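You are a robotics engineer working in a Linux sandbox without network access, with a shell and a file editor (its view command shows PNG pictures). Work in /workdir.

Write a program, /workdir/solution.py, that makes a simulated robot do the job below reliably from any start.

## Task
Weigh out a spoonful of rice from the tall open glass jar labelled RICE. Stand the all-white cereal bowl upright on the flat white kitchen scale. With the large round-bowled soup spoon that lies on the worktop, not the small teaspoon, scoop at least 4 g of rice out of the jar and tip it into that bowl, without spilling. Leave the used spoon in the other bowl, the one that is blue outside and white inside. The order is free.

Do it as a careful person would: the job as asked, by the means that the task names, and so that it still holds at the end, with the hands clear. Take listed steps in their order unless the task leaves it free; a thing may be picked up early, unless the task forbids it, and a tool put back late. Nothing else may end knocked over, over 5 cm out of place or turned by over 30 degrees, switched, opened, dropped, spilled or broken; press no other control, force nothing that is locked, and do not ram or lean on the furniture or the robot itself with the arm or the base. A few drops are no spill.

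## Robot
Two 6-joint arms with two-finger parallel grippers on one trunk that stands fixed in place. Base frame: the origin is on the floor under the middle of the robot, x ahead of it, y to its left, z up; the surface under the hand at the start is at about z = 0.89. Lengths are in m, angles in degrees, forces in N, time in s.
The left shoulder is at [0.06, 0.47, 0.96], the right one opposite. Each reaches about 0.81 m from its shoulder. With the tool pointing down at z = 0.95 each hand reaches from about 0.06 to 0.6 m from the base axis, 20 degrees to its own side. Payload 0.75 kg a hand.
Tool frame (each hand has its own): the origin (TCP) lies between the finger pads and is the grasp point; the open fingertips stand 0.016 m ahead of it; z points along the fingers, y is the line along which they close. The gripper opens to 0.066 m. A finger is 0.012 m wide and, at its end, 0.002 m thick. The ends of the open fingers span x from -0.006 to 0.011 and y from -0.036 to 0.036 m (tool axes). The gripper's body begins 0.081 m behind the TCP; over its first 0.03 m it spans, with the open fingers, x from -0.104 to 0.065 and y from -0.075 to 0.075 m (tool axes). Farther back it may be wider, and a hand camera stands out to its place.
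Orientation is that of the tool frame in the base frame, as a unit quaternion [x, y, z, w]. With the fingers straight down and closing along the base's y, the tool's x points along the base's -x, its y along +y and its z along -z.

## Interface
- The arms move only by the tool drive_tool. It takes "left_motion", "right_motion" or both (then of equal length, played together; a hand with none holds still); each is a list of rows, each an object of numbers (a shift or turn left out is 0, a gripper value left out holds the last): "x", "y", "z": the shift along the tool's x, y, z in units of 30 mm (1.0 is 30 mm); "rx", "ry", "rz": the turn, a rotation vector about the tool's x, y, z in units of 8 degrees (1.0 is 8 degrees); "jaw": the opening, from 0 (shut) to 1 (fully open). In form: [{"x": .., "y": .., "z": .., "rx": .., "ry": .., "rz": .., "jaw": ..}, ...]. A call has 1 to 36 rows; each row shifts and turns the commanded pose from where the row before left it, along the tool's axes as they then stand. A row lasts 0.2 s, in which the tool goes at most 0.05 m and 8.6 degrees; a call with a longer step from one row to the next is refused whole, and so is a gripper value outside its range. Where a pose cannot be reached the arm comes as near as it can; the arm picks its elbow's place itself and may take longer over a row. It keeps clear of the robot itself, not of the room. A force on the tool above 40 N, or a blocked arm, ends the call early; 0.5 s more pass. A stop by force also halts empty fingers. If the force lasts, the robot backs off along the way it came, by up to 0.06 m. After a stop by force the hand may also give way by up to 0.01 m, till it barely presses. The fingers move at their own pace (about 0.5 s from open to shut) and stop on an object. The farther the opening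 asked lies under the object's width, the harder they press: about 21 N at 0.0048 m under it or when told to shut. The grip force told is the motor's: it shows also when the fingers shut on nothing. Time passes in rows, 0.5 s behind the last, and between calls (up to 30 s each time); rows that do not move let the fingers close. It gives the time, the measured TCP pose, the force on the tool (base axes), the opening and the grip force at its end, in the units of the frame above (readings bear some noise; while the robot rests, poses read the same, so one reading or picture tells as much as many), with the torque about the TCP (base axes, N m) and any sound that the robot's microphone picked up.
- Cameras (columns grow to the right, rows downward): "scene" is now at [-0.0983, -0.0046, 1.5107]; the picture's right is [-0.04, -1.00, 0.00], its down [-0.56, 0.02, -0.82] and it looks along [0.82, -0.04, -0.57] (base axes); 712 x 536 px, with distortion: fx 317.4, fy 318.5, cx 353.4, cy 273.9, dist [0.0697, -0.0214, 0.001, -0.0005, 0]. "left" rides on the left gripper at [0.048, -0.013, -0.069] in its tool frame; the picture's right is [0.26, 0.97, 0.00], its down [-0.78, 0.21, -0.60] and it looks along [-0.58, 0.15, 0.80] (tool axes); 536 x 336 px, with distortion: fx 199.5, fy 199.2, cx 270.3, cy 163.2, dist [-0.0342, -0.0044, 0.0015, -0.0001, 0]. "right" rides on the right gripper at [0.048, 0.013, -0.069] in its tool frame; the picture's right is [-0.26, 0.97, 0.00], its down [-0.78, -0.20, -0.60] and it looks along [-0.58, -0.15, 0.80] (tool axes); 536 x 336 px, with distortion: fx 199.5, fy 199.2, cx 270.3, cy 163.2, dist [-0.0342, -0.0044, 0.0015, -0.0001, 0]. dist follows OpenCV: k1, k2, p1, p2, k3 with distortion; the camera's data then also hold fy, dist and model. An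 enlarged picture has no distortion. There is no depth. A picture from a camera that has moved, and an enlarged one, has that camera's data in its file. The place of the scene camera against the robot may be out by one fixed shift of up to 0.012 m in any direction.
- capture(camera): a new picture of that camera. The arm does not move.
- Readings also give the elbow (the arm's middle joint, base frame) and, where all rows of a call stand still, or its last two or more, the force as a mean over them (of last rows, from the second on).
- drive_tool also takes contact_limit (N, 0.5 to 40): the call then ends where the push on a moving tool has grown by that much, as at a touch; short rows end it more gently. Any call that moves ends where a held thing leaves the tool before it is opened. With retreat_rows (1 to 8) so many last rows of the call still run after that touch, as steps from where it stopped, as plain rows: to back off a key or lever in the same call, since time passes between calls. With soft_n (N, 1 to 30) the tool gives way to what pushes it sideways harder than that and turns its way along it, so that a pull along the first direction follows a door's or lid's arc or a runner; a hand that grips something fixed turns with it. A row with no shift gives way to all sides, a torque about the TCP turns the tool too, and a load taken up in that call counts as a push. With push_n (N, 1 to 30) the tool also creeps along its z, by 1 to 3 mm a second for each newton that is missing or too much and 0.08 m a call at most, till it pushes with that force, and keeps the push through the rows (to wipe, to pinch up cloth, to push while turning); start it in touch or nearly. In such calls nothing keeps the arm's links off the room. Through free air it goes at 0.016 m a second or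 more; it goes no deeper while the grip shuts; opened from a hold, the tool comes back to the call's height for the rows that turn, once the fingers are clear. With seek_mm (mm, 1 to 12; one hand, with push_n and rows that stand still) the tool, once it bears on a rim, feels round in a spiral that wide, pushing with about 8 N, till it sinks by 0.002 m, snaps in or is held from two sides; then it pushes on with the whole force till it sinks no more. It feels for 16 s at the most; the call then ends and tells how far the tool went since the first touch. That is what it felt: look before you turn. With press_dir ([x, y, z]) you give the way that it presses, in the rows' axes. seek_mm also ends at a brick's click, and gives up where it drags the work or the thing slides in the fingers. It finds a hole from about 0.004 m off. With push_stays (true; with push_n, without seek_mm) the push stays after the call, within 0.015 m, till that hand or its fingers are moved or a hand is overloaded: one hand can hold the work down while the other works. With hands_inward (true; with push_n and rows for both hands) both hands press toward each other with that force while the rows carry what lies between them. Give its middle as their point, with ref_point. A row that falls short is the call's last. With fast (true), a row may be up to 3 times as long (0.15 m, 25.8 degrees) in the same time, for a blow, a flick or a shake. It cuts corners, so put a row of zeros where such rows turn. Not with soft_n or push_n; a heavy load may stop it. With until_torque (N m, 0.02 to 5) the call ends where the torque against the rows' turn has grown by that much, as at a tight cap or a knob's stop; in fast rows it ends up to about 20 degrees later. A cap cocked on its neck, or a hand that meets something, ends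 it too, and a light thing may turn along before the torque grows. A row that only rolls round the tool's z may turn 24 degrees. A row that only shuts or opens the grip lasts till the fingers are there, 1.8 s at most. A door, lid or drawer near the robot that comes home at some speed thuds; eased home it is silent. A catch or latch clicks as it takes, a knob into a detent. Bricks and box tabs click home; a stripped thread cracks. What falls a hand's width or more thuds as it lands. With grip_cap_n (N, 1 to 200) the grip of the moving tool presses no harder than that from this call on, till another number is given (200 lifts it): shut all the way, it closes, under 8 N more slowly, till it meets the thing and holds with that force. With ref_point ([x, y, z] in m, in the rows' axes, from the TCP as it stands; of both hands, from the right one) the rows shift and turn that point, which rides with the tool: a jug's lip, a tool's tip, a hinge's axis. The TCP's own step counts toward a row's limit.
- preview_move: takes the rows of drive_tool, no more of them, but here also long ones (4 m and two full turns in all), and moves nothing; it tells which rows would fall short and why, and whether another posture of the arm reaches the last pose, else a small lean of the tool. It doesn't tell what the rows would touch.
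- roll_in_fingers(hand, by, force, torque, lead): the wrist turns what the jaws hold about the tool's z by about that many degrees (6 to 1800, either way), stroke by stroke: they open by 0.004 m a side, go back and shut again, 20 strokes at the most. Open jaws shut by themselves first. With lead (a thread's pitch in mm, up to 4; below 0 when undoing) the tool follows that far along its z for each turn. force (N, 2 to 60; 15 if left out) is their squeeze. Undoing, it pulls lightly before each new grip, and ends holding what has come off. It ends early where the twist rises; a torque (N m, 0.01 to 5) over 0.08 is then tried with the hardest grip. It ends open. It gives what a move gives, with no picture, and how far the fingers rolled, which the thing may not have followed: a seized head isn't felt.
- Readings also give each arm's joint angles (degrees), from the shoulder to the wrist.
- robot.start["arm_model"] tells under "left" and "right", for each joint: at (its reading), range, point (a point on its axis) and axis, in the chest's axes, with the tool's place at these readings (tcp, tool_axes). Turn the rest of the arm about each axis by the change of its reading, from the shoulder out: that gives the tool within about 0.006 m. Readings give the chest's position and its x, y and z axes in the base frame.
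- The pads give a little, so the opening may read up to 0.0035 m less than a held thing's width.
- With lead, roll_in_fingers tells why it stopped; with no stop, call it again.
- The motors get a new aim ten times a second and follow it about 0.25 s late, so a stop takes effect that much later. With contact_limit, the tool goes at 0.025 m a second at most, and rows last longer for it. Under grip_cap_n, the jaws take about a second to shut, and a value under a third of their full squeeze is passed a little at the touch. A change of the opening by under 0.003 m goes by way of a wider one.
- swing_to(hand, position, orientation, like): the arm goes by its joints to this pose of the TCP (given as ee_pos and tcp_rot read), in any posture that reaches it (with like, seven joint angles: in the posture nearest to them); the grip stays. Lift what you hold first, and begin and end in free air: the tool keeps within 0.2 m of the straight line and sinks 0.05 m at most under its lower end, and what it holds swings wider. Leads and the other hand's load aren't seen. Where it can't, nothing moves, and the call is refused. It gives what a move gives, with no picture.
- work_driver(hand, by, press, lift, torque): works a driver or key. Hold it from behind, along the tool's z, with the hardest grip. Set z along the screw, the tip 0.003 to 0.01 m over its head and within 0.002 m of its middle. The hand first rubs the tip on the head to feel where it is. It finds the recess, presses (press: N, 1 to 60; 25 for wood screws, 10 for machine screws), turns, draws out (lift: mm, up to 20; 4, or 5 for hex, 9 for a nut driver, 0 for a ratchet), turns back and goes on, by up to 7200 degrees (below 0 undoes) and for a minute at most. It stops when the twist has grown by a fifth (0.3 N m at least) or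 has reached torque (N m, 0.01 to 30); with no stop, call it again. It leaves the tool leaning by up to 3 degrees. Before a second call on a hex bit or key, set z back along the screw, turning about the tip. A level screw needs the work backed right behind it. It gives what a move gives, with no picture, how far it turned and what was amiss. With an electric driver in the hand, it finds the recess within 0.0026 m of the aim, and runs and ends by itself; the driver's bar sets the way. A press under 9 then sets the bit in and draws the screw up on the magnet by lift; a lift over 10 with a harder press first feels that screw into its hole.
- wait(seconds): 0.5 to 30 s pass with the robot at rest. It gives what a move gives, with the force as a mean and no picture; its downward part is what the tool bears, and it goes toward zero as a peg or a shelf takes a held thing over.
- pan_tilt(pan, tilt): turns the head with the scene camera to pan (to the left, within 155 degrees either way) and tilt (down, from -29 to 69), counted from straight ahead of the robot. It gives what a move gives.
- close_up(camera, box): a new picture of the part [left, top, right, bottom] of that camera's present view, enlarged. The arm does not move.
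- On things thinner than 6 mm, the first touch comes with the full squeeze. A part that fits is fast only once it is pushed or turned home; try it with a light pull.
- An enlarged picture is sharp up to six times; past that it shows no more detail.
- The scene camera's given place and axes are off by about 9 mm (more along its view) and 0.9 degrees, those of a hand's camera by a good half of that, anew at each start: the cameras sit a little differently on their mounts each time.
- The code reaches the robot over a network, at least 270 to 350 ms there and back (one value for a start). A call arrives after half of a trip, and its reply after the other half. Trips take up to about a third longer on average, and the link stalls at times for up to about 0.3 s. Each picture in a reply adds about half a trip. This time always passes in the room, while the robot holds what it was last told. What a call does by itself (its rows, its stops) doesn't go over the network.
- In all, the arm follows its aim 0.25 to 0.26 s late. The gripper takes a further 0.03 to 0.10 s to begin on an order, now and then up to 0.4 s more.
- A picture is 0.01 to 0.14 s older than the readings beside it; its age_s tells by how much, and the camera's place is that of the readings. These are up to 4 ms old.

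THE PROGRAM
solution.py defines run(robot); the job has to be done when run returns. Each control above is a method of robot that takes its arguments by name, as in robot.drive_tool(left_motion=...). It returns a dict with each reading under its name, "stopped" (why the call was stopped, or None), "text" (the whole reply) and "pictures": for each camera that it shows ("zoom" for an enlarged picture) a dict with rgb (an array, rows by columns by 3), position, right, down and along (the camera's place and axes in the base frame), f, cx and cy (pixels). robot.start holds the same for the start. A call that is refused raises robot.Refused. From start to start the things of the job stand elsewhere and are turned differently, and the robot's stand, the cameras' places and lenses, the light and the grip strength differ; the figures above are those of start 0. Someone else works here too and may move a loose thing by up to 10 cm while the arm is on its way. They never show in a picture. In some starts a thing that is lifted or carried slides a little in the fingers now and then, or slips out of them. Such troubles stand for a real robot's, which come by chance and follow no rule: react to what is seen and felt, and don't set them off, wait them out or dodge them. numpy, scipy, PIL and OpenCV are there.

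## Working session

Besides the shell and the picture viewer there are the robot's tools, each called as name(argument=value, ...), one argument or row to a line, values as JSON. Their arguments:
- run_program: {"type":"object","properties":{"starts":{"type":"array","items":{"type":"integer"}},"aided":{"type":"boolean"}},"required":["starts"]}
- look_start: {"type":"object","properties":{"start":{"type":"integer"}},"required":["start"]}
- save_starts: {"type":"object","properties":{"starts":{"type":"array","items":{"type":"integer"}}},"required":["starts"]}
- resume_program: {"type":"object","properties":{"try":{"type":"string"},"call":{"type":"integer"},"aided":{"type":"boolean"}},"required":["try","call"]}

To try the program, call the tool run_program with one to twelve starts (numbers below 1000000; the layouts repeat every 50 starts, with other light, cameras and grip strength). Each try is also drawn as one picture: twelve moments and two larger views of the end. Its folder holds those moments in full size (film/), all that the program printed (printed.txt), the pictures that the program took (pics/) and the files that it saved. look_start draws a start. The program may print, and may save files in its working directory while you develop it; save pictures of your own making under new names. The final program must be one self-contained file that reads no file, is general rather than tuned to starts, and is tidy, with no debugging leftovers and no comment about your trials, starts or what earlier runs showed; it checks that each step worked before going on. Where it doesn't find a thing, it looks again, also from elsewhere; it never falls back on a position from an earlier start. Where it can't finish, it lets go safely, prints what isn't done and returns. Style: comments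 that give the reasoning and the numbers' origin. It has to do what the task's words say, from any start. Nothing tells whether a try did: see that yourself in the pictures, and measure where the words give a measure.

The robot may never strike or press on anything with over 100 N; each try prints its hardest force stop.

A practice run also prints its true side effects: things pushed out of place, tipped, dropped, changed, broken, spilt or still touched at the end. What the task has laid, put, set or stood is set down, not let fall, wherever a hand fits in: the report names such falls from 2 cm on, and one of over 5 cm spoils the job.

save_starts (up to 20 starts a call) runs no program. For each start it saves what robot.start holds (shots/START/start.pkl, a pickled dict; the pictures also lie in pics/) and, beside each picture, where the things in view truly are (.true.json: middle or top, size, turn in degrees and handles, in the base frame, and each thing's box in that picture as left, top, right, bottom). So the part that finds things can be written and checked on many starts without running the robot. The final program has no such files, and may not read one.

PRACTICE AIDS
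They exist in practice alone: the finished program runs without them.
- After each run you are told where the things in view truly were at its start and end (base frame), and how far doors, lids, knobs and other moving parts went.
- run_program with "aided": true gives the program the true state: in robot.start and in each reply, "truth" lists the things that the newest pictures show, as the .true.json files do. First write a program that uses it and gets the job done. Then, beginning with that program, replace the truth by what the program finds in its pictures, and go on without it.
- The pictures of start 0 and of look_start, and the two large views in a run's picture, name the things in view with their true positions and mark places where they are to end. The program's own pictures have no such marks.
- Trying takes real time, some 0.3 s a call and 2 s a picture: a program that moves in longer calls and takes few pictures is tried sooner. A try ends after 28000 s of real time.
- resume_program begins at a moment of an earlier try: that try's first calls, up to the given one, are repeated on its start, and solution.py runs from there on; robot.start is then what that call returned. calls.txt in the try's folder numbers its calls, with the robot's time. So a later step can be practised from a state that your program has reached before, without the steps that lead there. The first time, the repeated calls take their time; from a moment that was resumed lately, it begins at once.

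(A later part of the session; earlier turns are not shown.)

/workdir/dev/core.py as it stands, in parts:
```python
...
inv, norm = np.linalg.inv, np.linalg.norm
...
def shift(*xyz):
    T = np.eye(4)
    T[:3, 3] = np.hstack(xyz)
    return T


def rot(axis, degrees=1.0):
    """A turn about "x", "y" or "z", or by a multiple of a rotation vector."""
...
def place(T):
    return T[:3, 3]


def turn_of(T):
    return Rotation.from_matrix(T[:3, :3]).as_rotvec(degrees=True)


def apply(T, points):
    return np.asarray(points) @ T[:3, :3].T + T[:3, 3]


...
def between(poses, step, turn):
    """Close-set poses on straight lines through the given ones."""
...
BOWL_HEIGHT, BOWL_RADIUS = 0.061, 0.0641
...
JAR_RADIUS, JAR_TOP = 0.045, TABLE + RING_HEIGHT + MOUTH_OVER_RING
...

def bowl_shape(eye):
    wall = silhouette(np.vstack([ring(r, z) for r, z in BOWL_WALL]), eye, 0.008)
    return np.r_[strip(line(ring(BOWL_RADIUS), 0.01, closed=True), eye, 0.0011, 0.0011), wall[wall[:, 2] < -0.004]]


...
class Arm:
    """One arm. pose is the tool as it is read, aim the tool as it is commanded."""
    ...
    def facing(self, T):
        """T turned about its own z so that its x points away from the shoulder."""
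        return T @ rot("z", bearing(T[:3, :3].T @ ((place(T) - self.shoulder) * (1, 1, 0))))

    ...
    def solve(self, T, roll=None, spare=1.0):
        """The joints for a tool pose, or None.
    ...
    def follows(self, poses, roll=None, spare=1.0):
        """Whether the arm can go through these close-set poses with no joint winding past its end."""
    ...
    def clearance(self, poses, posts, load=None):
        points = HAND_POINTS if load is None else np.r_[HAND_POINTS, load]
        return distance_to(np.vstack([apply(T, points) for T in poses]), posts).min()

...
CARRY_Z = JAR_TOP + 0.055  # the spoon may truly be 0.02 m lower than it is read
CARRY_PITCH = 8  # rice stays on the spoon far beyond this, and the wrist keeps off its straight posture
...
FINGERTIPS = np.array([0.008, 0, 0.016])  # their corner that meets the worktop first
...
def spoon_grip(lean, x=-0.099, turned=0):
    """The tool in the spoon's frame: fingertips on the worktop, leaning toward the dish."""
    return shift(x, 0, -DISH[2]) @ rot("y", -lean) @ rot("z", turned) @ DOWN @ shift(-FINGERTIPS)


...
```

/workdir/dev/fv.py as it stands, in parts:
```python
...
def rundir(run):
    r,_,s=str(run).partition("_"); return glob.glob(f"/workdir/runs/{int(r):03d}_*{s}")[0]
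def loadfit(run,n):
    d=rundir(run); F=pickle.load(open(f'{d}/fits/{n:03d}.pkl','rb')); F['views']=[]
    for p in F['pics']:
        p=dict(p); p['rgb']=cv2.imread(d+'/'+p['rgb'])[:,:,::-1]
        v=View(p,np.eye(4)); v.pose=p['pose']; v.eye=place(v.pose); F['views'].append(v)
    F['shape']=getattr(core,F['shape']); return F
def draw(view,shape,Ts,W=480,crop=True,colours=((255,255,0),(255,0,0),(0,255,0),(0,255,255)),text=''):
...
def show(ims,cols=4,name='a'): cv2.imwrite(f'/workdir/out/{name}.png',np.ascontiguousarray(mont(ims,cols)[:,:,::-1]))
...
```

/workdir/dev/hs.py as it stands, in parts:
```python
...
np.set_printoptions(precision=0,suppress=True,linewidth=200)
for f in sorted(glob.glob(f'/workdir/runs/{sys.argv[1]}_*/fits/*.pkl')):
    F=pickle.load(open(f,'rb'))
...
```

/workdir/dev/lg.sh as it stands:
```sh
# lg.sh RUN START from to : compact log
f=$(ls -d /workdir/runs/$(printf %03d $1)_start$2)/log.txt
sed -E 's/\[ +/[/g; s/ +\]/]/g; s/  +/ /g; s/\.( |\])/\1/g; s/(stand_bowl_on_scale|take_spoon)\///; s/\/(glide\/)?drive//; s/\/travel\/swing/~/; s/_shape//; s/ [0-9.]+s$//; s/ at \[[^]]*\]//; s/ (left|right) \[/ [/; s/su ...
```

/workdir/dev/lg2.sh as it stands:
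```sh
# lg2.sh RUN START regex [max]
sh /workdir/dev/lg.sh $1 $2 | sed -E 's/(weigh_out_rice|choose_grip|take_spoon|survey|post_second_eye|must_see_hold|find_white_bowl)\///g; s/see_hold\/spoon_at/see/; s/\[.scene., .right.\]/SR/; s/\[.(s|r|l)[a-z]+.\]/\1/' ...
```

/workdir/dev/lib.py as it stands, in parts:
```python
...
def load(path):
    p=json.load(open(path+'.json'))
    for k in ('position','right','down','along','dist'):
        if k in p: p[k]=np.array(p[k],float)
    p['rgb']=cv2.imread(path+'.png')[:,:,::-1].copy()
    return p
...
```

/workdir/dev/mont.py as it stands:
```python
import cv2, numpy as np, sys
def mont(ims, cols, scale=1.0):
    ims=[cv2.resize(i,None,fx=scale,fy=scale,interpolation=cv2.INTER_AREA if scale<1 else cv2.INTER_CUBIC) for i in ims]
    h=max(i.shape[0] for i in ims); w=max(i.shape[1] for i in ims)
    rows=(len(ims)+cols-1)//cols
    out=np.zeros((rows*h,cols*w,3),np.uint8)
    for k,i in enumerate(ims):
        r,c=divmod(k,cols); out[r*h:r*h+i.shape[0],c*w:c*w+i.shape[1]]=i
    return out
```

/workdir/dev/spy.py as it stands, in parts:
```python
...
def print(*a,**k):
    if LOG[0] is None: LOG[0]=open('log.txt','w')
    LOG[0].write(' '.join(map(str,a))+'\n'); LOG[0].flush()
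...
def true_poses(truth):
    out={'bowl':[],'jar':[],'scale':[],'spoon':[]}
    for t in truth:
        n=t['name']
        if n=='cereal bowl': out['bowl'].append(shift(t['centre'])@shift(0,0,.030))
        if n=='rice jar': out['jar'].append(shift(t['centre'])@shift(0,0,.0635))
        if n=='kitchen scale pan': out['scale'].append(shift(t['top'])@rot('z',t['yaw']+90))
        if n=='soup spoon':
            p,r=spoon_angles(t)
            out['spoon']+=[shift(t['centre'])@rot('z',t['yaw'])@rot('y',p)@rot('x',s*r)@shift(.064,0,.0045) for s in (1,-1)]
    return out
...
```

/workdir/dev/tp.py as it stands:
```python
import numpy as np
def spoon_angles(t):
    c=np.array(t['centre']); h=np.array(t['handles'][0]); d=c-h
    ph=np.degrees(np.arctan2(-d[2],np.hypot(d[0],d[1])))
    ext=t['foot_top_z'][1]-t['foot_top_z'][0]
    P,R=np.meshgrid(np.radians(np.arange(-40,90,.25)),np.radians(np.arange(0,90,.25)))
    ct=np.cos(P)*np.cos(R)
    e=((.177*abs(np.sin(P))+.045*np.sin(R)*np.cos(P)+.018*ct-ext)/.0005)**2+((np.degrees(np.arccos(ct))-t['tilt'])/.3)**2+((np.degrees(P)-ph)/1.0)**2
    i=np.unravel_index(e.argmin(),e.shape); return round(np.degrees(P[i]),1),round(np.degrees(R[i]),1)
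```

```bash
cd /workdir/dev; sh lg2.sh 27 141 'spoon|Setback' 40; echo; sh lg2.sh 27 150 'stand_bowl|^F(1[0-9]|[0-9]) |Setback|scoop|\] t=[0-9]+ (reach|press|release)' 45
```

```text
F23 find/search spoon s 0.77 moved [-52 56 0] err [13 -4.1 0] rot [0 0 -0.8]
F24 find/search spoon s 0.90 moved [-0.8 -0.7 0.9] err [12 -4.8 0.9] rot [-2.5 -0.1 -1.1]
 [50] t=99 sight_spoon/set_jaw [270 601 1196] q[-42 -26 90 13 101 -38] F[0.9 -0.1 0.6] gap 66 
 [51] t=102 sight_spoon~ [469 322 970] q[20 17 84 0 80 166] F[-15 6.8 -2.6] gap 66 
F25 sight_spoon/steer spoon l 0.70 moved [-13 17 -8.4] err [-0.1 13 -8.4] rot [-5.7 0.1 -4.7]
 [53] t=107 turn_spoon/pinch_spoon~ [457 333 949] q[19 16 90 0 76 162] F[18 -6.9 -0.2] gap 66 
F26 turn_spoon/pinch_spoon spoon l 0.22 moved [-11 -12 -17] err [-46 43 -17] rot [-8.2 -6.1 -9.8]
 [55] t=110 turn_spoon/pinch_spoon [457 335 936] q[19 15 94 -0 71 162] F[17 -6.5 1] gap 39 
 [56] t=112 turn_spoon/pinch_spoon/reach [456 332 924] q[19 16 96 0 68 162] F[2.3 -1.8 6.4] gap 39 
 [57] t=113 turn_spoon/pinch_spoon/reach [457 336 917] q[19 16 96 -0 68 162] F[-9.6 2.6 1.2] gap 39 
 [58] t=116 turn_spoon/pinch_spoon/press_down [462 336 912] q[18 17 96 -0 66 162] F[3 1.2 8.9] gap 39 
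 [59] t=119 turn_spoon/pinch_spoon/press_down [462 337 912] q[18 17 96 -0 66 162] F[3.3 0 9.8] gap 39 
 [60] t=120 turn_spoon/pinch_spoon [461 337 912] q[18 17 96 -0 66 162] F[-2.8 2.2 2.1] gap 39 
 [61] t=121 turn_spoon/pinch_spoon/grip/set_jaw [460 336 911] q[19 17 96 -0 66 162] F[-1.9 1.9 3.2] gap 0.0 
>> Setback: the left hand missed its grip
F42 find/search spoon s 0.68 moved [-13 14 0] err [13 -4 0] rot [0 0 0.4]
F43 find/search spoon s 0.84 moved [-3.4 -2.2 3.2] err [9.9 -6.2 3.2] rot [-1.6 -0.4 0.3]
 [90] t=174 sight_spoon/set_jaw [271 602 1195] q[-42 -25 90 13 101 -38] F[2.7 1.1 2.7] gap 66 
 [91] t=176 sight_spoon~ [482 301 971] q[22 21 79 0 82 -4] F[-15 7.5 -2.8] gap 66 
F44 sight_spoon/steer spoon l 0.83 moved [-2.5 9.7 -13] err [10 5.2 -13] rot [-9.3 0.9 -4.4]
 [93] t=180 turn_spoon/pinch_spoon~ [517 285 1039] q[22 21 65 0 85 -8] F[-13 4.9 -8.3] gap 66 
 [94] t=182 turn_spoon/pinch_spoon~ [523 282 963] q[22 30 64 -0 86 -8] F[-8.4 2.9 1.2] gap 66 
F45 turn_spoon/pinch_spoon spoon l 0.55 moved [1.7 0.8 -19] err [12 6 -19] rot [-9.7 2.5 -4]
 [96] t=185 turn_spoon/pinch_spoon [526 283 934] q[22 31 68 0 80 -8] F[4.4 -2.3 6.5] gap 40 
 [97] t=186 turn_spoon/pinch_spoon/reach [527 281 918] q[22 32 70 0 78 -8] F[4.1 -1.1 6.4] gap 40 
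 [98] t=189 turn_spoon/pinch_spoon/press_down [528 281 906] q[22 33 71 -0 76 -8] F[-6.1 2.4 4.4] gap 39 
 [99] t=192 turn_spoon/pinch_spoon/press_down [528 281 906] q[22 33 71 -0 76 -8] F[7.5 -2.9 14] gap 39 
 [100] t=193 turn_spoon/pinch_spoon [528 281 906] q[22 33 71 -0 76 -8] F[-7.8 2.8 6.6] gap 39 
 [101] t=195 turn_spoon/pinch_spoon/grip/set_jaw [529 284 905] q[22 33 71 -1 76 -8] F[-10 5.5 2.8] gap 8.0 
 [102] t=197 turn_spoon/pinch_spoon [529 281 923] q[22 33 68 -0 80 -8] F[-5.8 3 -7.4] gap 8.0 
 [103] t=203 turn_spoon [487 351 923] q[15 20 88 1 71 118] F[19 -5.9 -1.4] gap 8.0 
 [104] t=206 turn_spoon/put_spoon_down/press_down [487 352 909] q[15 20 91 1 67 119] F[8 -3.3 3.7] gap 8.0 
 [105] t=208 turn_spoon/put_spoon_down/press_down [489 352 904] q[15 20 92 1 65 119] F[-2.7 0.8 4.8] gap 8.1 
 [106] t=211 turn_spoon/put_spoon_down/press_down [489 352 904] q[15 20 92 1 65 119] F[5 -0.8 13] gap 8.1 
 [107] t=213 turn_spoon/put_spoon_down/release/set_jaw [485 349 905] q[15 20 93 2 66 119] F[-6.1 -0.3 15] gap 37 
 [108] t=215 turn_spoon/put_spoon_down [486 352 933] q[15 20 88 1 73 119] F[-1 -0.3 -8.8] gap 39 
F46 find/search spoon s 0.57 moved [65 -37 0] err [13 -4.5 0] rot [0 0 0.5]
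F47 find/search spoon s 0.82 moved [-11 -4.9 9.3] err [2.5 -9.4 9.3] rot [-3.1 -1.6 -2.5]
 [113] t=225 sight_spoon/set_jaw [272 603 1194] q[-43 -25 90 13 101 -38] F[5.3 4 4.1] gap 65 
 [114] t=227 sight_spoon~ [509 327 970] q[18 24 73 0 84 -54] F[-17 6.1 -4.5] gap 65 

F1 find/search scale s 0.75 moved [-60 -187 0] err [-8 -17 0] rot [0 0 -0.2]
F2 find/search scale s 0.93 moved [2.8 -2.5 -6.2] err [-5.2 -20 -6.2] rot [-0.7 0.4 -0.1]
F3 find/search jar s 0.67 moved [-85 -5.1 0] err [-13 -19 0] rot [0 0]
F4 find/search jar s 0.86 moved [5 0.2 -5.4] err [-8.2 -18 -5.4] rot [0.5 -0.3]
F5 find/search bowl s 0.67 moved [34 -352 0] err [-9.4 -15 0] rot [0 0]
F6 find/search bowl s 0.79 moved [9.2 -1.2 -10] err [-2.9 -20 -10] rot [1.5 0.9]
F7 find/search bowl s 0.68 moved [34 -352 0] err [-9.2 -15 0] rot [0 0]
F8 find/search bowl s 0.78 moved [1.4 -2.9 -2.6] err [-7.8 -18 -2.6] rot [1.8 0.1]
F9 steer bowl r 0.70 moved [11 7.3 -0.9] err [0.7 -9.3 -0.9] rot [2.4 1.1]
 [15] t=28 reach [453 -365 982] q[15 1 105 -1 59 -89] F[-12 -3.7 -2.8] gap 45 
F10 steer bowl r 0.64 moved [1.4 -0.2 2.6] err [2.1 -9.5 1.7] rot [2.4 0.9]
 [17] t=33 reach [466 -361 948] q[15 6 106 -1 53 -89] F[2.7 1.3 6.6] gap 45 
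 [19] t=37 reach [467 -359 988] q[15 4 100 -0 62 -89] F[1 -1.3 -12] gap 4.0 
 [20] t=40 reach [377 -216 999] q[39 -1 105 -0 58 -90] F[-8.5 -7.5 -6.8] gap 4.0 
F11 search scale s 0.64 moved [-60 -188 0] err [-8 -18 0] rot [0 0 -0.4]
F12 search scale s 0.81 moved [-0.4 0.7 -2.7] err [-8.5 -17 -2.7] rot [0.4 1 0.5]
F13 stand_bowl_on_scale bowl r 0.45 moved [20 6.7 -22] err [18 -1.7 -23] rot [-21 -9.8]
 [24] t=48 reach [377 -220 1048] q[36 12 76 5 97 -92] F[-14 -10 -11] gap 4.1 
 [25] t=49 reach [373 -215 1029] q[36 12 80 6 93 -91] F[2.8 1.3 3.8] gap 4.1 
 [26] t=50 reach [374 -218 1027] q[36 12 80 5 93 -91] F[6.7 5.6 4.8] gap 4.0 
 [27] t=53 press_down [375 -219 1016] q[36 12 82 5 91 -92] F[5.7 6.1 5.1] gap 4.0 
 [28] t=56 press_down [374 -219 1007] q[36 12 84 5 89 -92] F[4.2 4.2 4.4] gap 4.0 
 [29] t=59 press_down [374 -220 997] q[36 12 86 5 87 -92] F[3.4 3.1 5.2] gap 4.0 
 [30] t=62 press_down [374 -220 995] q[36 12 86 5 86 -92] F[3.4 2.8 4.3] gap 4.0 
 [31] t=65 press_down [374 -220 994] q[36 12 87 5 86 -92] F[5.7 4.2 8.1] gap 4.0 
 [32] t=67 release/set_jaw [374 -220 992] q[36 12 87 5 86 -92] F[2 1.2 3.5] gap 33 
F14 find/search bowl s 0.78 moved [-69 -209 0] err [7.5 -23 -18] rot [0 0]
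F15 find/search bowl s 0.90 moved [-12 4.2 12] err [-5.5 -19 -5.5] rot [0.9 0.5]
F16 weigh/read_scale display s 0.95 moved [5.3 -3 -4.7] err [-5.6 -19 -4.7] rot [0 0 0.1]
F17 calibrate ring s 0.90 moved [5.6 0 -5.2] err [-8.4 -18 -5.2] rot [1 0.2]
F18 calibrate bowl s 0.93 moved [5.9 -2.4 -6.2] err [-4.8 -19 -6.2] rot [0.9 1.3]
F19 calibrate bowl s 0.78 moved [19 -0.1 -17] err [3.3 -20 -17] rot [-0.4 0]
 [88] t=176 scoop/carry~ [327 116 1179] q[53 -13 96 -0 46 0] F[0.7 -0.2 -9.8] gap 8.0 
 [89] t=177 scoop/carry~ [343 93 1114] q[53 -5 95 0 46 0] F[-4.9 7.2 -3.1] gap 8.0 
F31 scoop/see ring SR 0.89 moved [-0.2 0.2 0] err [-1 -6.5 0] rot [0 0]
F32 scoop/see held_spoon SR 0.76 moved [-3.9 10 -0.2] err [-0.3 -7.1 1.1] rot [-0.9 -2.4 -1.7]
 [92] t=182 scoop/reach [355 64 1141] q[55 25 40 -3 101 1] F[-13 20 -16] gap 8.0 
F33 scoop/see ring SR 0.88 moved [-0 -0.5 0] err [-1.1 -7 0] rot [0 0]
F34 scoop/see held_spoon SR 0.75 moved [-4.8 -4.5 3.1] err [-1 -7.7 0.6] rot [-1.7 -1.9 -1.2]
 [95] t=187 scoop/reach [360 66 1127] q[55 23 46 -4 96 3] F[16 -23 13] gap 7.9 
 [96] t=188 scoop/reach [357 68 1133] q[55 22 46 -4 97 3] F[-1.2 2 -10] gap 7.9 
 [97] t=190 scoop [357 65 1107] q[55 28 41 -3 103 2] F[-15 20 -15] gap 8.0 
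F35 scoop/see ring SR 0.77 moved [0 0.3 0] err [-1.1 -6.7 0] rot [0 0]
F36 scoop/see held_spoon SR 0.68 moved [-0.6 2.2 -0.1] err [-0 -5.9 -0.2] rot [-4.1 1 1.7]
 [100] t=199 scoop [348 79 1102] q[55 1 89 -5 53 4] F[10 -14 6.1] gap 7.8 
```

View /workdir/runs/027_start189/film.png

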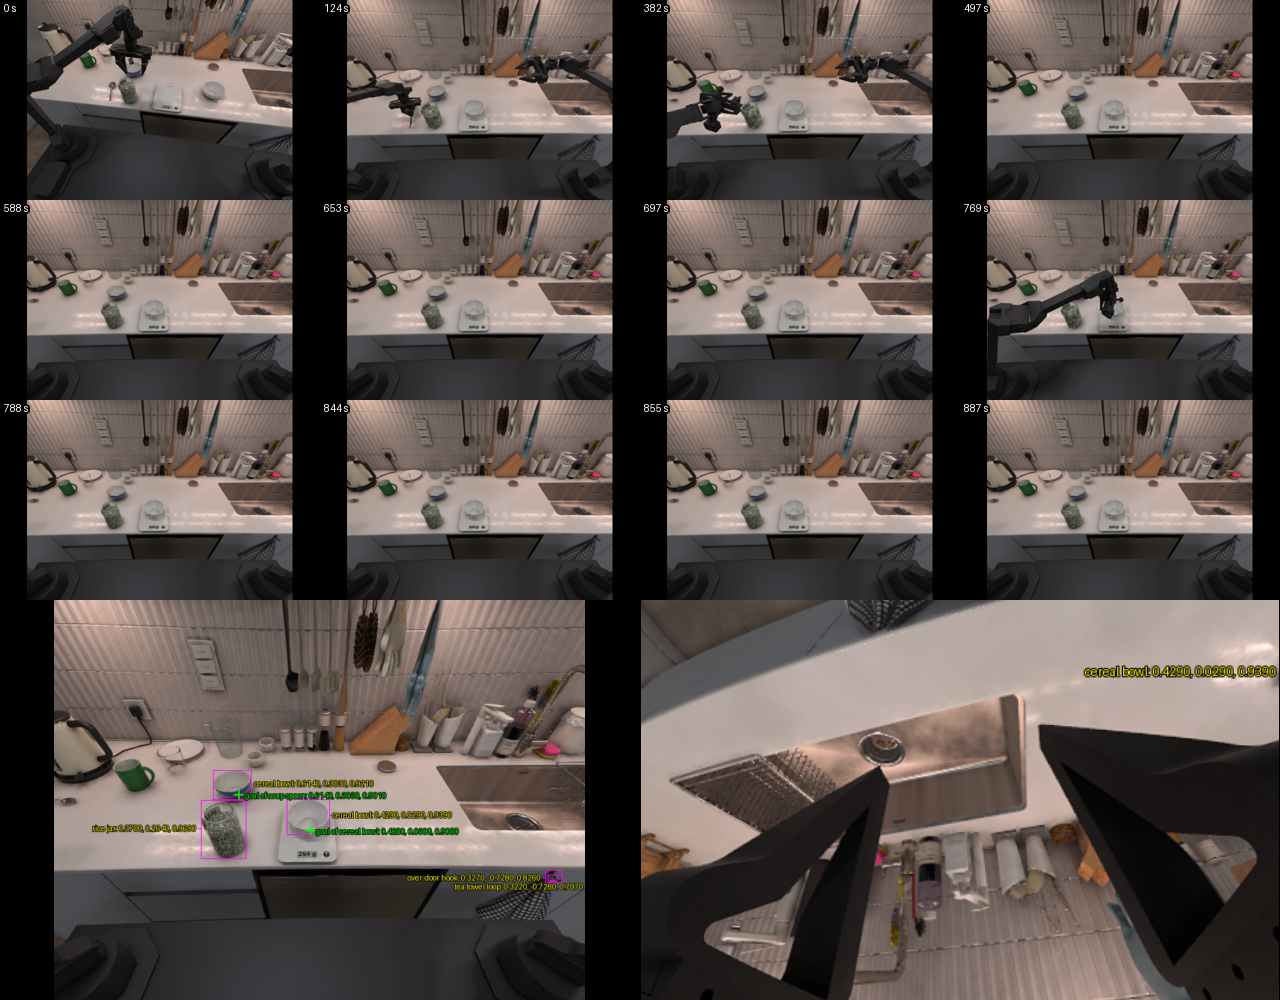

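```bash
cd /workdir/dev; sh lg2.sh 27 189 '.' 400 | grep -n -A14 "^F36 " | cut -c1-220; grep -n "^ *\[10[0-3]\]" /workdir/runs/027_start189/log.txt | cut -c1-420; python3 - <<'EOF'
import pickle
L=pickle.load(open('/workdir/runs/027_start189/log.pkl','rb'))
for e in L[97:106]:
    print(e['n'],e['name'],e['r'].get('t'),[ (t['name'],t.get('centre')) for t in e['r'].get('truth',[]) or [] if 'soup' in t['name']], e['r'].get('text','')[:300].replace('\n',' | ') if e['name']=='drive_tool' else '')
EOF
```

```text
94:F36 scoop/see held_spoon SR 0.68 moved [0.1 1.8 -0.7] err [-3.9 -6.1 0.4] rot [-3.5 -0.6 2.3]
95- [100] t=208 scoop [294 309 1102] q[48 -34 120 -22 65 14] F[8 -6.5 6.6] gap 1.9 
96->> Setback: the left hand lost its hold
97- [102] t=213 press_down [294 309 1093] q[48 -34 122 -23 63 15] F[8.4 -8 6.2] gap 1.9 
98- [103] t=216 press_down [294 309 1083] q[48 -34 124 -23 62 16] F[8.2 -7.6 6.8] gap 1.9 
99- [104] t=219 press_down [294 309 1074] q[49 -35 126 -24 60 17] F[5.3 -5.2 6.3] gap 1.9 
100- [105] t=222 press_down [294 309 1065] q[49 -35 128 -24 58 18] F[5.2 -7.8 6.6] gap 2.0 
101- [106] t=224 press_down [294 310 1055] q[49 -35 130 -25 56 19] F[3.8 -4.9 6.4] gap 2.0 
102- [107] t=227 press_down [294 309 1047] q[49 -35 131 -26 54 20] F[4.2 -4.7 7.9] gap 2.1 
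103- [108] t=230 press_down [294 310 1043] q[49 -35 132 -26 53 21] F[6.9 -4.2 7.4] gap 2.1 
104- [109] t=233 press_down [293 310 1040] q[49 -35 133 -26 53 21] F[4.6 -5 7.5] gap 2.1 
105- [110] t=236 press_down [294 310 1037] q[49 -35 134 -27 52 22] F[2.9 -3.2 9] gap 2.1 
106- [111] t=239 press_down [293 311 1033] q[49 -35 134 -27 51 22] F[1 -1.2 8.5] gap 2.1 
107- [112] t=242 press_down [293 311 1030] q[49 -35 135 -27 50 22] F[-0.2 1.6 7] gap 2.1 
108- [113] t=245 press_down [292 311 1022] q[49 -35 136 -28 49 23] F[-1 0.4 7.7] gap 2.0 
95:  [100] t=208 weigh_out_rice/scoop/glide/drive left [ 294.8  309.3 1102.8] q[ 48. -34. 120. -22.  65.  14.] F[ 8.  -6.5  6.6] gap 1.9  
97:  [102] t=213 press_down/drive left [ 294.9  309.2 1093.1] q[ 48. -34. 122. -23.  63.  15.] F[ 8.4 -8.   6.2] gap 1.9  
98:  [103] t=216 press_down/drive left [ 294.7  309.7 1083.5] q[ 48. -34. 124. -23.  62.  16.] F[ 8.2 -7.6  6.8] gap 1.9  
98 close_up None [('soup spoon', [0.327, 0.294, 1.084])] 
99 close_up None [('soup spoon', [0.327, 0.294, 1.084])] 
100 drive_tool 207.9 [('soup spoon', [0.314, 0.297, 1.089])] t: 207.9 | left_ee_pos: [0.2948, 0.3093, 1.1028] | left_tcp_rot: [0.313, 0.897, 0.036, 0.31] | left_ft_force: [8.0, -6.5, 6.6] | left_ft_torque: [0.23, 0.38, 0.12] | left_finger_gap: 0.0019 | left_finger_force: 29.6 | left_joint angles: [48.4, -34.2, 0.0, 120.0, -22.5, 65.2, 14.1] | left_elbow: [-0.0175, 0.5575, 1.
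101 wait 209.8 [('soup spoon', [0.313, 0.298, 1.088])] 
102 drive_tool 212.7 [('soup spoon', [0.313, 0.298, 1.078])] t: 212.7 | left_ee_pos: [0.2949, 0.3092, 1.0931] | left_tcp_rot: [0.314, 0.896, 0.036, 0.311] | left_ft_force: [8.4, -8.0, 6.2] | left_mean force: [7.96, -6.97, 6.45] | left_ft_torque: [0.22, 0.34, 0.08] | left_finger_gap: 0.0019 | left_finger_force: 30.0 | left_joint angles: [48.5, -34.3, 0.0, 121.9, -22.9, 63.4, 
103 drive_tool 215.6 [('soup spoon', [0.313, 0.298, 1.069])] t: 215.6 | left_ee_pos: [0.2947, 0.3097, 1.0835] | left_tcp_rot: [0.314, 0.896, 0.036, 0.311] | left_ft_force: [8.2, -7.6, 6.8] | left_mean force: [8.27, -7.95, 6.24] | left_ft_torque: [0.21, 0.38, 0.12] | left_finger_gap: 0.0019 | left_finger_force: 29.7 | left_joint angles: [48.5, -34.5, 0.0, 123.9, -23.3, 61.7, 
104 drive_tool 218.7 [('soup spoon', [0.313, 0.297, 1.062])] t: 218.7 | left_ee_pos: [0.2943, 0.3094, 1.0748] | left_tcp_rot: [0.314, 0.895, 0.034, 0.315] | left_ft_force: [5.3, -5.2, 6.3] | left_mean force: [7.45, -7.32, 6.46] | left_ft_torque: [0.21, 0.34, 0.15] | left_finger_gap: 0.0019 | left_finger_force: 30.6 | left_joint angles: [48.7, -34.7, 0.0, 125.8, -23.8, 59.9, 
105 drive_tool 221.5 [('soup spoon', [0.313, 0.296, 1.055])] t: 221.5 | left_ee_pos: [0.294, 0.3092, 1.0652] | left_tcp_rot: [0.313, 0.895, 0.034, 0.315] | left_ft_force: [5.2, -7.8, 6.6] | left_mean force: [6.56, -6.73, 6.64] | left_ft_torque: [0.21, 0.24, 0.16] | left_finger_gap: 0.002 | left_finger_force: 29.9 | left_joint angles: [48.7, -34.8, 0.0, 127.8, -24.3, 58.0, 17
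106 drive_tool 224.5 [('soup spoon', [0.312, 0.296, 1.048])] t: 224.5 | left_ee_pos: [0.294, 0.31, 1.0555] | left_tcp_rot: [0.312, 0.895, 0.033, 0.317] | left_ft_force: [3.8, -4.9, 6.4] | left_mean force: [5.28, -6.97, 6.56] | left_ft_torque: [0.17, 0.22, 0.2] | left_finger_gap: 0.002 | left_finger_force: 29.7 | left_joint angles: [48.7, -34.8, 0.0, 129.7, -25.0, 56.2, 18.9]
```

```bash
cd /workdir/dev; cat > ho.py <<'EOF'
import sys,pickle,core
from core import *
from spy import true_poses
from fv import rundir
np.set_printoptions(precision=0,suppress=True,linewidth=200)
L=pickle.load(open(rundir(sys.argv[1])+'/log.pkl','rb')); lo,hi=int(sys.argv[2]),int(sys.argv[3])
for e in L:
    r=e['r']
    if not lo<=e['n']<=hi or 'left_ee_pos' not in r: continue
    T=shift(r['left_ee_pos']); T[:3,:3]=Rotation.from_quat(r['left_tcp_rot']).as_matrix()
    S=true_poses(r.get('truth') or [])['spoon']
    if not S: continue
    H=inv(S[0])@T
    roll=np.degrees(np.arcsin(S[0][2,1])); troll=np.degrees(np.arcsin(T[2,1]))
    print(e['n'],'/'.join(e['who'][2:])[-32:],'gap %.1f'%(1000*r['left_finger_gap']),'sq %.0f'%r['left_finger_force'],'tip',1000*apply(H,FINGERTIPS),'spoon |roll| %.0f pitch %.0f tool roll %.0f'%(abs(roll),-np.degrees(np.arcsin(S[0][2,0])),troll),'z %.0f'%(1000*S[0][2,3]))
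EOF
python3 ho.py 27_189 58 103; python3 fv.py 27_189 "[26,29,30,32,34,36]" 5 300
```

```text
58 oon/pinch_spoon/press_down/drive gap 40.2 sq 1 tip [-67.   4. -14.] spoon |roll| 0 pitch -0 tool roll -1 z 904
59 oon/pinch_spoon/press_down/drive gap 39.9 sq 0 tip [-67.   4. -14.] spoon |roll| 0 pitch -0 tool roll -1 z 904
60 oon/turn_spoon/pinch_spoon/drive gap 39.9 sq 0 tip [-69.   6. -13.] spoon |roll| 0 pitch -0 tool roll -0 z 904
61 n/pinch_spoon/grip/set_jaw/drive gap 4.3 sq 30 tip [-70.  -1. -13.] spoon |roll| 13 pitch -1 tool roll -0 z 904
62 rn_spoon/pinch_spoon/glide/drive gap 4.3 sq 30 tip [-70.  -2. -13.] spoon |roll| 13 pitch -1 tool roll -0 z 931
63 ake_spoon/turn_spoon/glide/drive gap 4.3 sq 30 tip [-70.  -2. -14.] spoon |roll| 13 pitch -0 tool roll 1 z 933
64 /put_spoon_down/press_down/drive gap 4.3 sq 30 tip [-70.  -1. -14.] spoon |roll| 13 pitch -0 tool roll 1 z 916
65 /put_spoon_down/press_down/drive gap 4.3 sq 30 tip [-70.  -1. -13.] spoon |roll| 13 pitch -0 tool roll 1 z 904
66 /put_spoon_down/press_down/drive gap 4.3 sq 30 tip [-70.  -1. -13.] spoon |roll| 13 pitch -0 tool roll 1 z 904
67 spoon_down/release/set_jaw/drive gap 39.3 sq 0 tip [-70.  -1. -13.] spoon |roll| 13 pitch -1 tool roll 1 z 904
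68 spoon/put_spoon_down/glide/drive gap 39.3 sq 0 tip [-71.   7.  27.] spoon |roll| 13 pitch -1 tool roll 0 z 904
69 take_spoon/park/travel/swing gap 39.3 sq 0 tip [-319.  118.  253.] spoon |roll| 13 pitch -1 tool roll -1 z 904
73 _spoon/sight_spoon/set_jaw/drive gap 65.9 sq 0 tip [-320.  118.  255.] spoon |roll| 13 pitch -1 tool roll -1 z 904
74 e_spoon/sight_spoon/travel/swing gap 65.9 sq 0 tip [-76.   7.  57.] spoon |roll| 13 pitch -1 tool roll -0 z 904
76 e_spoon/pinch_spoon/travel/swing gap 65.9 sq 0 tip [-89.  24.  95.] spoon |roll| 13 pitch -1 tool roll 6 z 904
77 e_spoon/pinch_spoon/travel/swing gap 65.9 sq 0 tip [-88.  15.  44.] spoon |roll| 13 pitch -1 tool roll 0 z 904
79 ke_spoon/pinch_spoon/glide/drive gap 40.3 sq 0 tip [-87.   9.  13.] spoon |roll| 13 pitch -1 tool roll -0 z 904
80 on/pinch_spoon/reach/glide/drive gap 40.3 sq 0 tip [-86.   6.  -2.] spoon |roll| 13 pitch -1 tool roll -0 z 904
81 oon/pinch_spoon/press_down/drive gap 40.3 sq 0 tip [-85.   3. -13.] spoon |roll| 13 pitch -1 tool roll -0 z 904
82 oon/pinch_spoon/press_down/drive gap 40.2 sq 1 tip [-85.   3. -13.] spoon |roll| 13 pitch -1 tool roll -1 z 904
83 take_spoon/pinch_spoon/drive gap 40.0 sq 1 tip [-85.   3. -13.] spoon |roll| 13 pitch -1 tool roll -1 z 904
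84 n/pinch_spoon/grip/set_jaw/drive gap 7.7 sq 30 tip [-86.  -1. -13.] spoon |roll| 12 pitch -1 tool roll -0 z 905
85 ke_spoon/pinch_spoon/glide/drive gap 7.7 sq 30 tip [-86.  -0. -12.] spoon |roll| 12 pitch -1 tool roll -0 z 926
86 take_spoon/glide/drive gap 7.7 sq 30 tip [-86.  -1. -12.] spoon |roll| 13 pitch -1 tool roll -1 z 961
87 ut_rice/scoop/carry/travel/swing gap 7.7 sq 30 tip [-85.   3. -13.] spoon |roll| 2 pitch -10 tool roll 13 z 1086
88 ut_rice/scoop/carry/travel/swing gap 7.7 sq 30 tip [-84.  -3. -13.] spoon |roll| 12 pitch -1 tool roll -0 z 1153
89 ut_rice/scoop/carry/travel/swing gap 7.7 sq 30 tip [-83.  -3. -13.] spoon |roll| 13 pitch 9 tool roll -0 z 1100
92 out_rice/scoop/reach/glide/drive gap 7.7 sq 30 tip [-84.  -0. -13.] spoon |roll| 6 pitch 35 tool roll 14 z 1084
95 out_rice/scoop/reach/glide/drive gap 7.7 sq 30 tip [-84.   0. -13.] spoon |roll| 1 pitch 37 tool roll 13 z 1072
96 out_rice/scoop/reach/glide/drive gap 7.7 sq 30 tip [-84.  -1. -13.] spoon |roll| 11 pitch 33 tool roll 13 z 1078
97 weigh_out_rice/scoop/glide/drive gap 7.7 sq 30 tip [-84.   0. -13.] spoon |roll| 1 pitch 53 tool roll 10 z 1035
100 weigh_out_rice/scoop/glide/drive gap 1.9 sq 30 tip [-82. -11.  -9.] spoon |roll| 62 pitch 24 tool roll 15 z 1064
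101 out_rice/scoop/glide/drive/check gap 1.9 sq 30 tip [-80. -11. -10.] spoon |roll| 57 pitch 30 tool roll 15 z 1057
102 press_down/drive gap 1.9 sq 30 tip [-80. -10.  -9.] spoon |roll| 59 pitch 28 tool roll 15 z 1049
103 press_down/drive gap 1.9 sq 30 tip [-81. -10.  -9.] spoon |roll| 61 pitch 26 tool roll 15 z 1042
```

View /workdir/out/a.png

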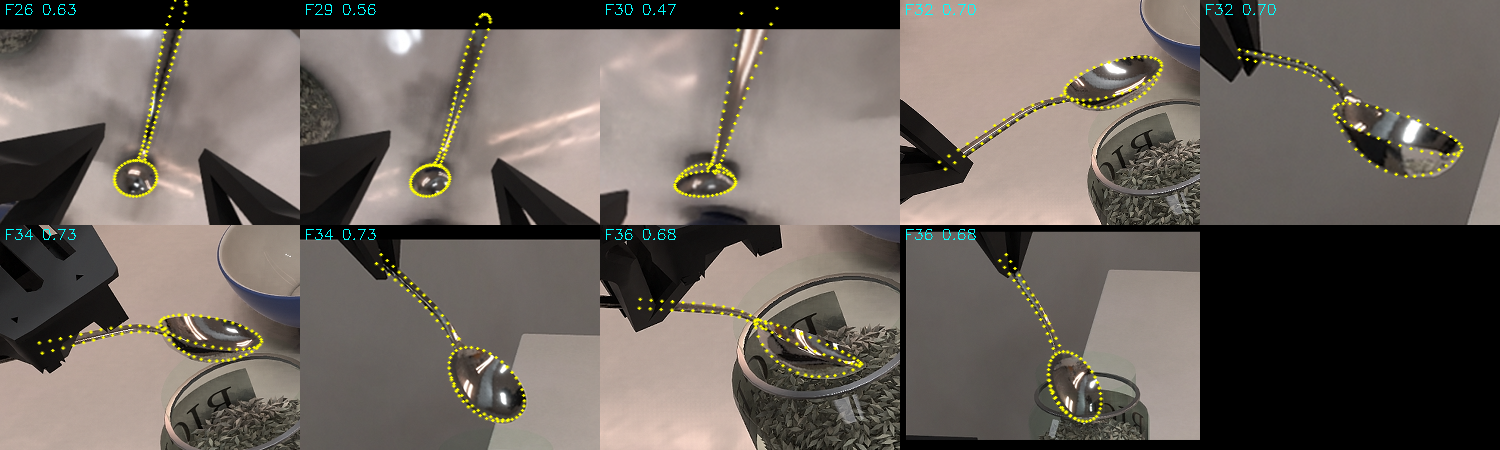

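```bash
cd /workdir/dev; for s in 150 177 189 141 105 117; do sh lg2.sh 27 $s '^F[0-9]+ (turn_spoon/)?(pinch_spoon|sight_spoon)|pinch_spoon/grip' 8 | cut -c1-130; done; cat > po.py <<'EOF'
import sys,pickle,core
from core import *
from fv import rundir,loadfit
np.set_printoptions(precision=0,suppress=True,linewidth=200)
L=pickle.load(open(rundir('27_150')+'/log.pkl','rb'))
r=L[88]['r']; T=shift(r['left_ee_pos']); T[:3,:3]=Rotation.from_quat(r['left_tcp_rot']).as_matrix()
hold=inv(T)@loadfit('27_150',32)['res'][0][1]
print('hold vs nominal',place(spoon_grip(52)@hold)*1000,turn_of(spoon_grip(52)@hold))
class R: start=pickle.load(open('/workdir/shots/0/start.pkl','rb'))
arm=Arm(R,'left')
posts=np.array([(.407,.007,JAR_RADIUS,JAR_TOP),(.405,-.194,BOWL_RADIUS,.969),(.593,.028,BOWL_RADIUS,.951)])
W=shift(.405,-.194,.969)
def path(askew, side):
    bowl = arm.facing(W) @ rot("z", askew)
    return [bowl @ shift(-0.01, 0.013 * side, z) @ rot("y", pitch) @ rot("x", side * roll)
            for z, pitch, roll in ((CARRY_Z - bowl[2, 3], CARRY_PITCH, 0), (0.045, CARRY_PITCH, 0), (0.032, 10, 25),
                                   (0.025, 16, 50), (0.022, 21, 75), (0.022, 23, 100))]
for side in(1,-1):
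  for a in range(-40,70,10):
    tools=[T@inv(hold) for T in between(path(a,side),.03,15)]
    q=[arm.solve(T,None,0) for T in tools]
    print(side,a,arm.follows(tools),arm.follows(tools,spare=.3),'clear %.0f'%(1000*arm.clearance(tools,posts)),q[0],q[-1])
EOF
python3 po.py
```

```text
F25 sight_spoon/steer spoon l 0.69 moved [1.9 2.1 -4.9] err [3.4 -3.9 -4.9] rot [3.5 -6.2 -1.6]
F26 turn_spoon/pinch_spoon spoon l 0.67 moved [-2.1 0.8 -3.2] err [1.7 -3.3 -3.2] rot [1.9 -5.8 -1.7]
 [64] t=125 turn_spoon/pinch_spoon/grip/set_jaw [485 210 904] q[31 31 74 0 74 0] F[7.8 -3.5 6.8] gap 4.7 
F29 sight_spoon/steer spoon l 0.69 moved [-0.2 2.4 0.3] err [1 -3.2 0.3] rot [2.2 -6.4 -1.7]
F30 pinch_spoon spoon l 0.55 moved [-1.5 -20 3.2] err [-0 -24 3.2] rot [0.5 -5.3 -4.1]
 [85] t=170 pinch_spoon/grip/set_jaw [450 216 909] q[46 12 123 -90 30 115] F[1.2 -0.4 7.2] gap 8.0 
F25 sight_spoon/steer spoon l 0.64 moved [-4.7 -4.9 2.2] err [-0.4 -1.1 2.2] rot [-1.4 -6.7 0.7]
F26 turn_spoon/pinch_spoon spoon l 0.60 moved [2 -1.5 -0.3] err [2 -2.8 -0.3] rot [-0.4 -5.2 0.4]
 [61] t=122 turn_spoon/pinch_spoon/grip/set_jaw [342 319 907] q[28 1 120 -0 60 -7] F[-0.9 1.7 1.3] gap 4.6 
F29 sight_spoon/steer spoon l 0.62 moved [-5.3 -4.1 2.9] err [-0.7 -0.1 2.7] rot [-1.5 -5.3 1.5]
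F30 pinch_spoon spoon l 0.49 moved [0.6 -1.7 4.6] err [0.2 -2 4.4] rot [-4.2 -3.2 -0.3]
 [84] t=175 pinch_spoon/grip/set_jaw [312 371 910] q[-4 -21 156 72 37 -109] F[1.8 0.5 1.5] gap 9.0 
F25 sight_spoon/steer spoon l 0.77 moved [8.2 6.9 -3.6] err [3.9 2.4 -3.6] rot [-2.7 -1.2 -0.7]
F26 turn_spoon/pinch_spoon spoon l 0.63 moved [2.7 1.3 -4] err [6.7 3.7 -4] rot [-3.5 -6.2 -1.7]
 [61] t=122 turn_spoon/pinch_spoon/grip/set_jaw [404 403 906] q[11 6 114 0 60 23] F[-8.8 -0.2 -0.2] gap 4.3 
F29 sight_spoon/steer spoon l 0.56 moved [12 -1.3 -6.3] err [10 -4.3 -7.1] rot [1.4 -0.7 -0.4]
F30 pinch_spoon spoon l 0.47 moved [2.8 -0 0.7] err [13 -4.4 -0] rot [-0.8 -1.3 -0.1]
 [84] t=175 pinch_spoon/grip/set_jaw [418 415 907] q[-8 -3 140 77 33 -111] F[2.5 3 5.2] gap 7.7 
F111 sight_spoon/steer spoon l 0.26 moved [10 -32 24]
F171 sight_spoon/steer spoon l 0.27 moved [-36 55 22]
F25 sight_spoon/steer spoon l 0.70 moved [-13 17 -8.4] err [-0.1 13 -8.4] rot [-5.7 0.1 -4.7]
F26 turn_spoon/pinch_spoon spoon l 0.22 moved [-11 -12 -17] err [-46 43 -17] rot [-8.2 -6.1 -9.8]
 [61] t=121 turn_spoon/pinch_spoon/grip/set_jaw [460 336 911] q[19 17 96 -0 66 162] F[-1.9 1.9 3.2] gap 0.0 
F44 sight_spoon/steer spoon l 0.83 moved [-2.5 9.7 -13] err [10 5.2 -13] rot [-9.3 0.9 -4.4]
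F45 turn_spoon/pinch_spoon spoon l 0.55 moved [1.7 0.8 -19] err [12 6 -19] rot [-9.7 2.5 -4]
 [101] t=195 turn_spoon/pinch_spoon/grip/set_jaw [529 284 905] q[22 33 71 -1 76 -8] F[-10 5.5 2.8] gap 8.0 
F48 sight_spoon/steer spoon l 0.60 moved [-12 3.4 -13] err [-0.1 -2 -13] rot [-0.5 2.5 -5.1]
F49 pinch_spoon spoon l 0.44 moved [-14 -3.6 -15] err [-14 -5.6 -15] rot [1.7 2 -4.8]
F25 sight_spoon/steer spoon l 0.57 moved [-15 4.5 8.7] err [-4.4 1 8.7] rot [-3.7 -4.4 3]
F26 turn_spoon/pinch_spoon spoon l 0.61 moved [0.4 1.4 7.5] err [-3.7 2.3 7.5] rot [-3.9 -6.7 2.6]
 [60] t=119 turn_spoon/pinch_spoon/grip/set_jaw [488 303 906] q[22 24 86 -0 70 3] F[-4.9 0.5 3.1] gap 4.8 
F29 sight_spoon/steer spoon l 0.55 moved [-9.4 3.9 6.5] err [0.8 -0.5 6.5] rot [2 -6.3 3.1]
F30 pinch_spoon spoon l 0.50 moved [8.1 13 2.9] err [9.3 13 2.9] rot [-1.8 -4.3 3.9]
 [81] t=164 pinch_spoon/grip/set_jaw [493 390 909] q[-2 8 124 73 30 -101] F[-6.6 -1.8 8] gap 8.6 
F25 sight_spoon/steer spoon l 0.65 moved [-0 6.9 2.9] err [-12 9.3 2.9] rot [-1.1 -0.3 -0.3]
F26 pinch_spoon spoon l 0.53 moved [2.2 1.8 -14] err [-10 11 -14] rot [-3 -5.4 -1.2]
 [60] t=122 pinch_spoon/grip/set_jaw [322 386 903] q[16 -24 153 9 17 -12] F[0 -2.8 0.4] gap 9.4 
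hold vs nominal [-10.   3.  -2.] [-2. -2. -2.]
1 -40 False False clear -39 None [-54.  32.  83.  29. -18.  86.]
1 -30 False False clear -37 None [-60.  30.  87. -21. -19. 132.]
1 -20 False False clear -15 None [-66.  30.  87. -55. -28. 160.]
1 -10 False False clear 6 [-58.  44.  19.  -8.  76.  13.] [-71.  33.  82. 107.  40.  -6.]
1 0 False True clear 17 [-63.  39.  27.   2.  72.  -0.] [-76.  37.  74.  95.  53.   3.]
1 10 False False clear 28 [-67.  44.  18.  12.  78. -13.] [-80.  45.  60.  86.  66.  11.]
1 20 False False clear 41 None [-82.  58.  34.  81.  79.  22.]
1 30 False False clear 41 None None
1 40 False False clear 41 None None
1 50 False False clear 41 None None
1 60 False False clear 41 None None
-1 -40 False False clear 1 None None
-1 -30 False False clear -26 None None
-1 -20 False False clear -40 None None
-1 -10 False True clear -31 [-61.  39.  28.  -6.  72.  11.] [-45.  47.  52. -79.  67. -19.]
-1 0 False True clear -35 [-66.  40.  26.   4.  72.  -3.] [-49.  38.  68. -85.  53. -12.]
-1 10 False False clear -36 None [-53.  33.  77. -93.  40.  -7.]
-1 20 False False clear -42 None [ -58.   30.   82. -106.   26.    1.]
-1 30 False False clear -19 None [ -64.   29.   83.   47.  -13. -157.]
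-1 40 False False clear 2 None [-70.  31.  80. -36. -10. -78.]
-1 50 False False clear 31 None [-75.  35.  73. 100.  20. 142.]
-1 60 False False clear 46 None [-78.  42.  60.  84.  34. 156.]
```

```bash
cd /workdir/dev; cat > bo.py <<'EOF'
import pickle,glob,sys,core
from core import *
np.set_printoptions(precision=0,suppress=True,linewidth=200)
for d in sorted(glob.glob(f'/workdir/runs/{sys.argv[1]}_*')):
    if not glob.glob(d+'/log.pkl'): continue
    L=pickle.load(open(d+'/log.pkl','rb')); prev=None
    for f in sorted(glob.glob(d+'/fits/*.pkl')):
        F=pickle.load(open(f,'rb'))
        if F['shape']!='bowl_shape' or F['true'] is None: continue
        if 'steer' in F['who']: prev=place(F['res'][0][1])-place(F['true'])
        if F['who'][-1]!='stand_bowl_on_scale': continue
        T=F['res'][0][1]; G=F['true']; c=F['pics'][0]['call']
        b=min([t for t in F['pics'][0]['truth'] if t['name']=='cereal bowl'],key=lambda t:norm(np.subtract(t['centre'],place(G))))
        tilt=np.degrees((b['size'][2]-.061)/.095) if 'size' in b else -1
        gaps=[round(1000*e['r']['right_finger_gap'],1) for e in L[c-8:c] if 'right_finger_gap' in e['r']]
        end=[t for t in L[-1]['r'].get('truth') or [] if t['name']=='cereal bowl']
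        print(d[14:],'%.2f'%F['res'][0][0],'prior',1000*(place(F['guess'])-place(G)-prev),'fit',1000*(place(T)-place(G)-prev),'tilt fit',np.degrees(T[:2,2]),'guess',np.degrees(F['guess'][:2,2]),'size',b.get('size'),gaps[-3:])
EOF
python3 bo.py '02[0-9]'
```

```text
021_start103 0.53 prior [-5. -0.  1.] fit [2. 4. 3.] tilt fit [2. 1.] guess [-0. -1.] size [0.13, 0.128, 0.062] [9.0, 9.0, 9.0]
021_start105 0.62 prior [-1. -8. -1.] fit [ 1. -5. -1.] tilt fit [-3. -2.] guess [-1.  0.] size [0.13, 0.128, 0.062] [9.3, 9.3, 9.3]
021_start106 0.58 prior [-9. -3. -7.] fit [ 1. -0. -1.] tilt fit [ 3. -4.] guess [-1.  0.] size [0.13, 0.128, 0.062] [10.0, 10.0, 10.0]
021_start110 0.56 prior [-0. -3.  2.] fit [ 1. -1.  3.] tilt fit [1. 3.] guess [-1.  1.] size [0.13, 0.128, 0.062] [8.7, 8.7, 8.7]
026_start100 0.56 prior [ 5. -6. -1.] fit [ 2. -6.  2.] tilt fit [-1.  0.] guess [-1.  1.] size [0.13, 0.128, 0.062] [9.3, 9.3, 9.3]
026_start104 0.47 prior [-3. -6.  4.] fit [-3.  3.  1.] tilt fit [2. 7.] guess [-1. -0.] size [0.13, 0.128, 0.062] [9.5, 9.5, 9.4]
026_start114 0.58 prior [  5. -12.  -0.] fit [ 2. -4. -0.] tilt fit [-4.  1.] guess [-0.  1.] size [0.13, 0.128, 0.062] [10.2, 10.2, 8.7]
026_start127 0.33 prior [-10.   6.  -1.] fit [  2.   9. -13.] tilt fit [ -1. -18.] guess [-0. -0.] size [0.13, 0.128, 0.062] [9.4, 9.4, 9.4]
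026_start139 0.54 prior [-2.  4. -0.] fit [ 1.  5. -1.] tilt fit [1. 0.] guess [-0.  0.] size [0.13, 0.128, 0.062] [9.4, 9.4, 9.4]
026_start148 0.58 prior [-3. -4. -6.] fit [-0.  2. -2.] tilt fit [2. 2.] guess [-0.  1.] size [0.13, 0.128, 0.062] [9.6, 9.6, 9.6]
027_start105 0.65 prior [-1. -9. -1.] fit [-1. -6.  1.] tilt fit [-1.  0.] guess [-1.  1.] size [0.13, 0.128, 0.062] [9.3, 9.3, 9.3]
027_start117 0.53 prior [-6.  4. -2.] fit [ 4.  3. -5.] tilt fit [-3. -4.] guess [-1.  0.] size [0.13, 0.128, 0.062] [9.4, 9.4, 9.5]
027_start141 0.57 prior [-7.  0. -2.] fit [-5.  2.  2.] tilt fit [-2.  1.] guess [-2.  0.] size [0.13, 0.128, 0.062] [9.5, 9.5, 9.5]
027_start150 0.45 prior [-4.  1. -3.] fit [ 16.   8. -25.] tilt fit [-22. -10.] guess [-1.  0.] size [0.13, 0.128, 0.062] [4.0, 4.0, 4.0]
027_start150 0.40 prior [-13.   7.  -2.] fit [ 11.   9. -25.] tilt fit [-20. -11.] guess [-0. -0.] size [0.13, 0.128, 0.062] [3.4, 3.4, 3.4]
027_start177 0.54 prior [-9.  3.  1.] fit [-2.  2.  4.] tilt fit [-1.  1.] guess [-1.  1.] size [0.13, 0.128, 0.062] [10.1, 10.1, 9.7]
027_start189 0.63 prior [-8.  2.  1.] fit [-2.  3.  2.] tilt fit [-0.  1.] guess [-1. -0.] size [0.13, 0.128, 0.062] [9.7, 9.7, 9.3]
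```

```bash
cd /workdir/dev; grep -h "grip/set_jaw.* right" /workdir/runs/027_*/log.txt | cut -c1-170; python3 - <<'EOF'
from fv import *
ims=[]
for r,n in (('27_150',13),('27_177',13),('26_127',23),('27_105',13)):
    F=loadfit(r,n); v=F['views'][0]
    ims.append(draw(v,F['shape'],[F['res'][0][1],F['guess']],640,crop=False,text=f"{r} {F['res'][0][0]:.2f}"))
show(ims,2)
EOF
```

```text
  [18] t=36 stand_bowl_on_scale/grip/set_jaw/drive right [ 470.8 -380.1  940.4] q[ 13.   5. 108.  -1.  49. -92.] F[ 0.5 -1.7  5.4] gap 9.3  
  [18] t=37 stand_bowl_on_scale/grip/set_jaw/drive right [ 370.  -247.1  942.1] q[ 34.  -2. 118.   4.  45. -96.] F[2.1 2.7 9.3] gap 9.4  
  [19] t=38 stand_bowl_on_scale/grip/set_jaw/drive right [ 495.  -340.1  938.6] q[ 16.  10. 104.   1.  46. -91.] F[-1.3 -0.6  4.2] gap 9.5  
  [18] t=34 stand_bowl_on_scale/grip/set_jaw/drive right [ 467.1 -360.7  946.6] q[ 15.   6. 106.  -0.  52. -90.] F[3.4 2.2 8. ] gap 4.0  
  [143] t=282 stand_bowl_on_scale/grip/set_jaw/drive right [ 361.9 -234.5  964.5] q[ 38.  -2. 112.   0.  55. -91.] F[-3.7 -3.6  1.2] gap 3.4  
  [19] t=38 stand_bowl_on_scale/grip/set_jaw/drive right [ 337.8 -403.4  937.8] q[  11.  -20.  136.    5.   45. -100.] F[-1.4  1.2  4. ] gap 10.1  
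  [18] t=37 stand_bowl_on_scale/grip/set_jaw/drive right [ 423.5 -270.9  939.6] q[ 28.   2. 114.   2.  43. -91.] F[4.3 1.2 7.9] gap 9.7  
```

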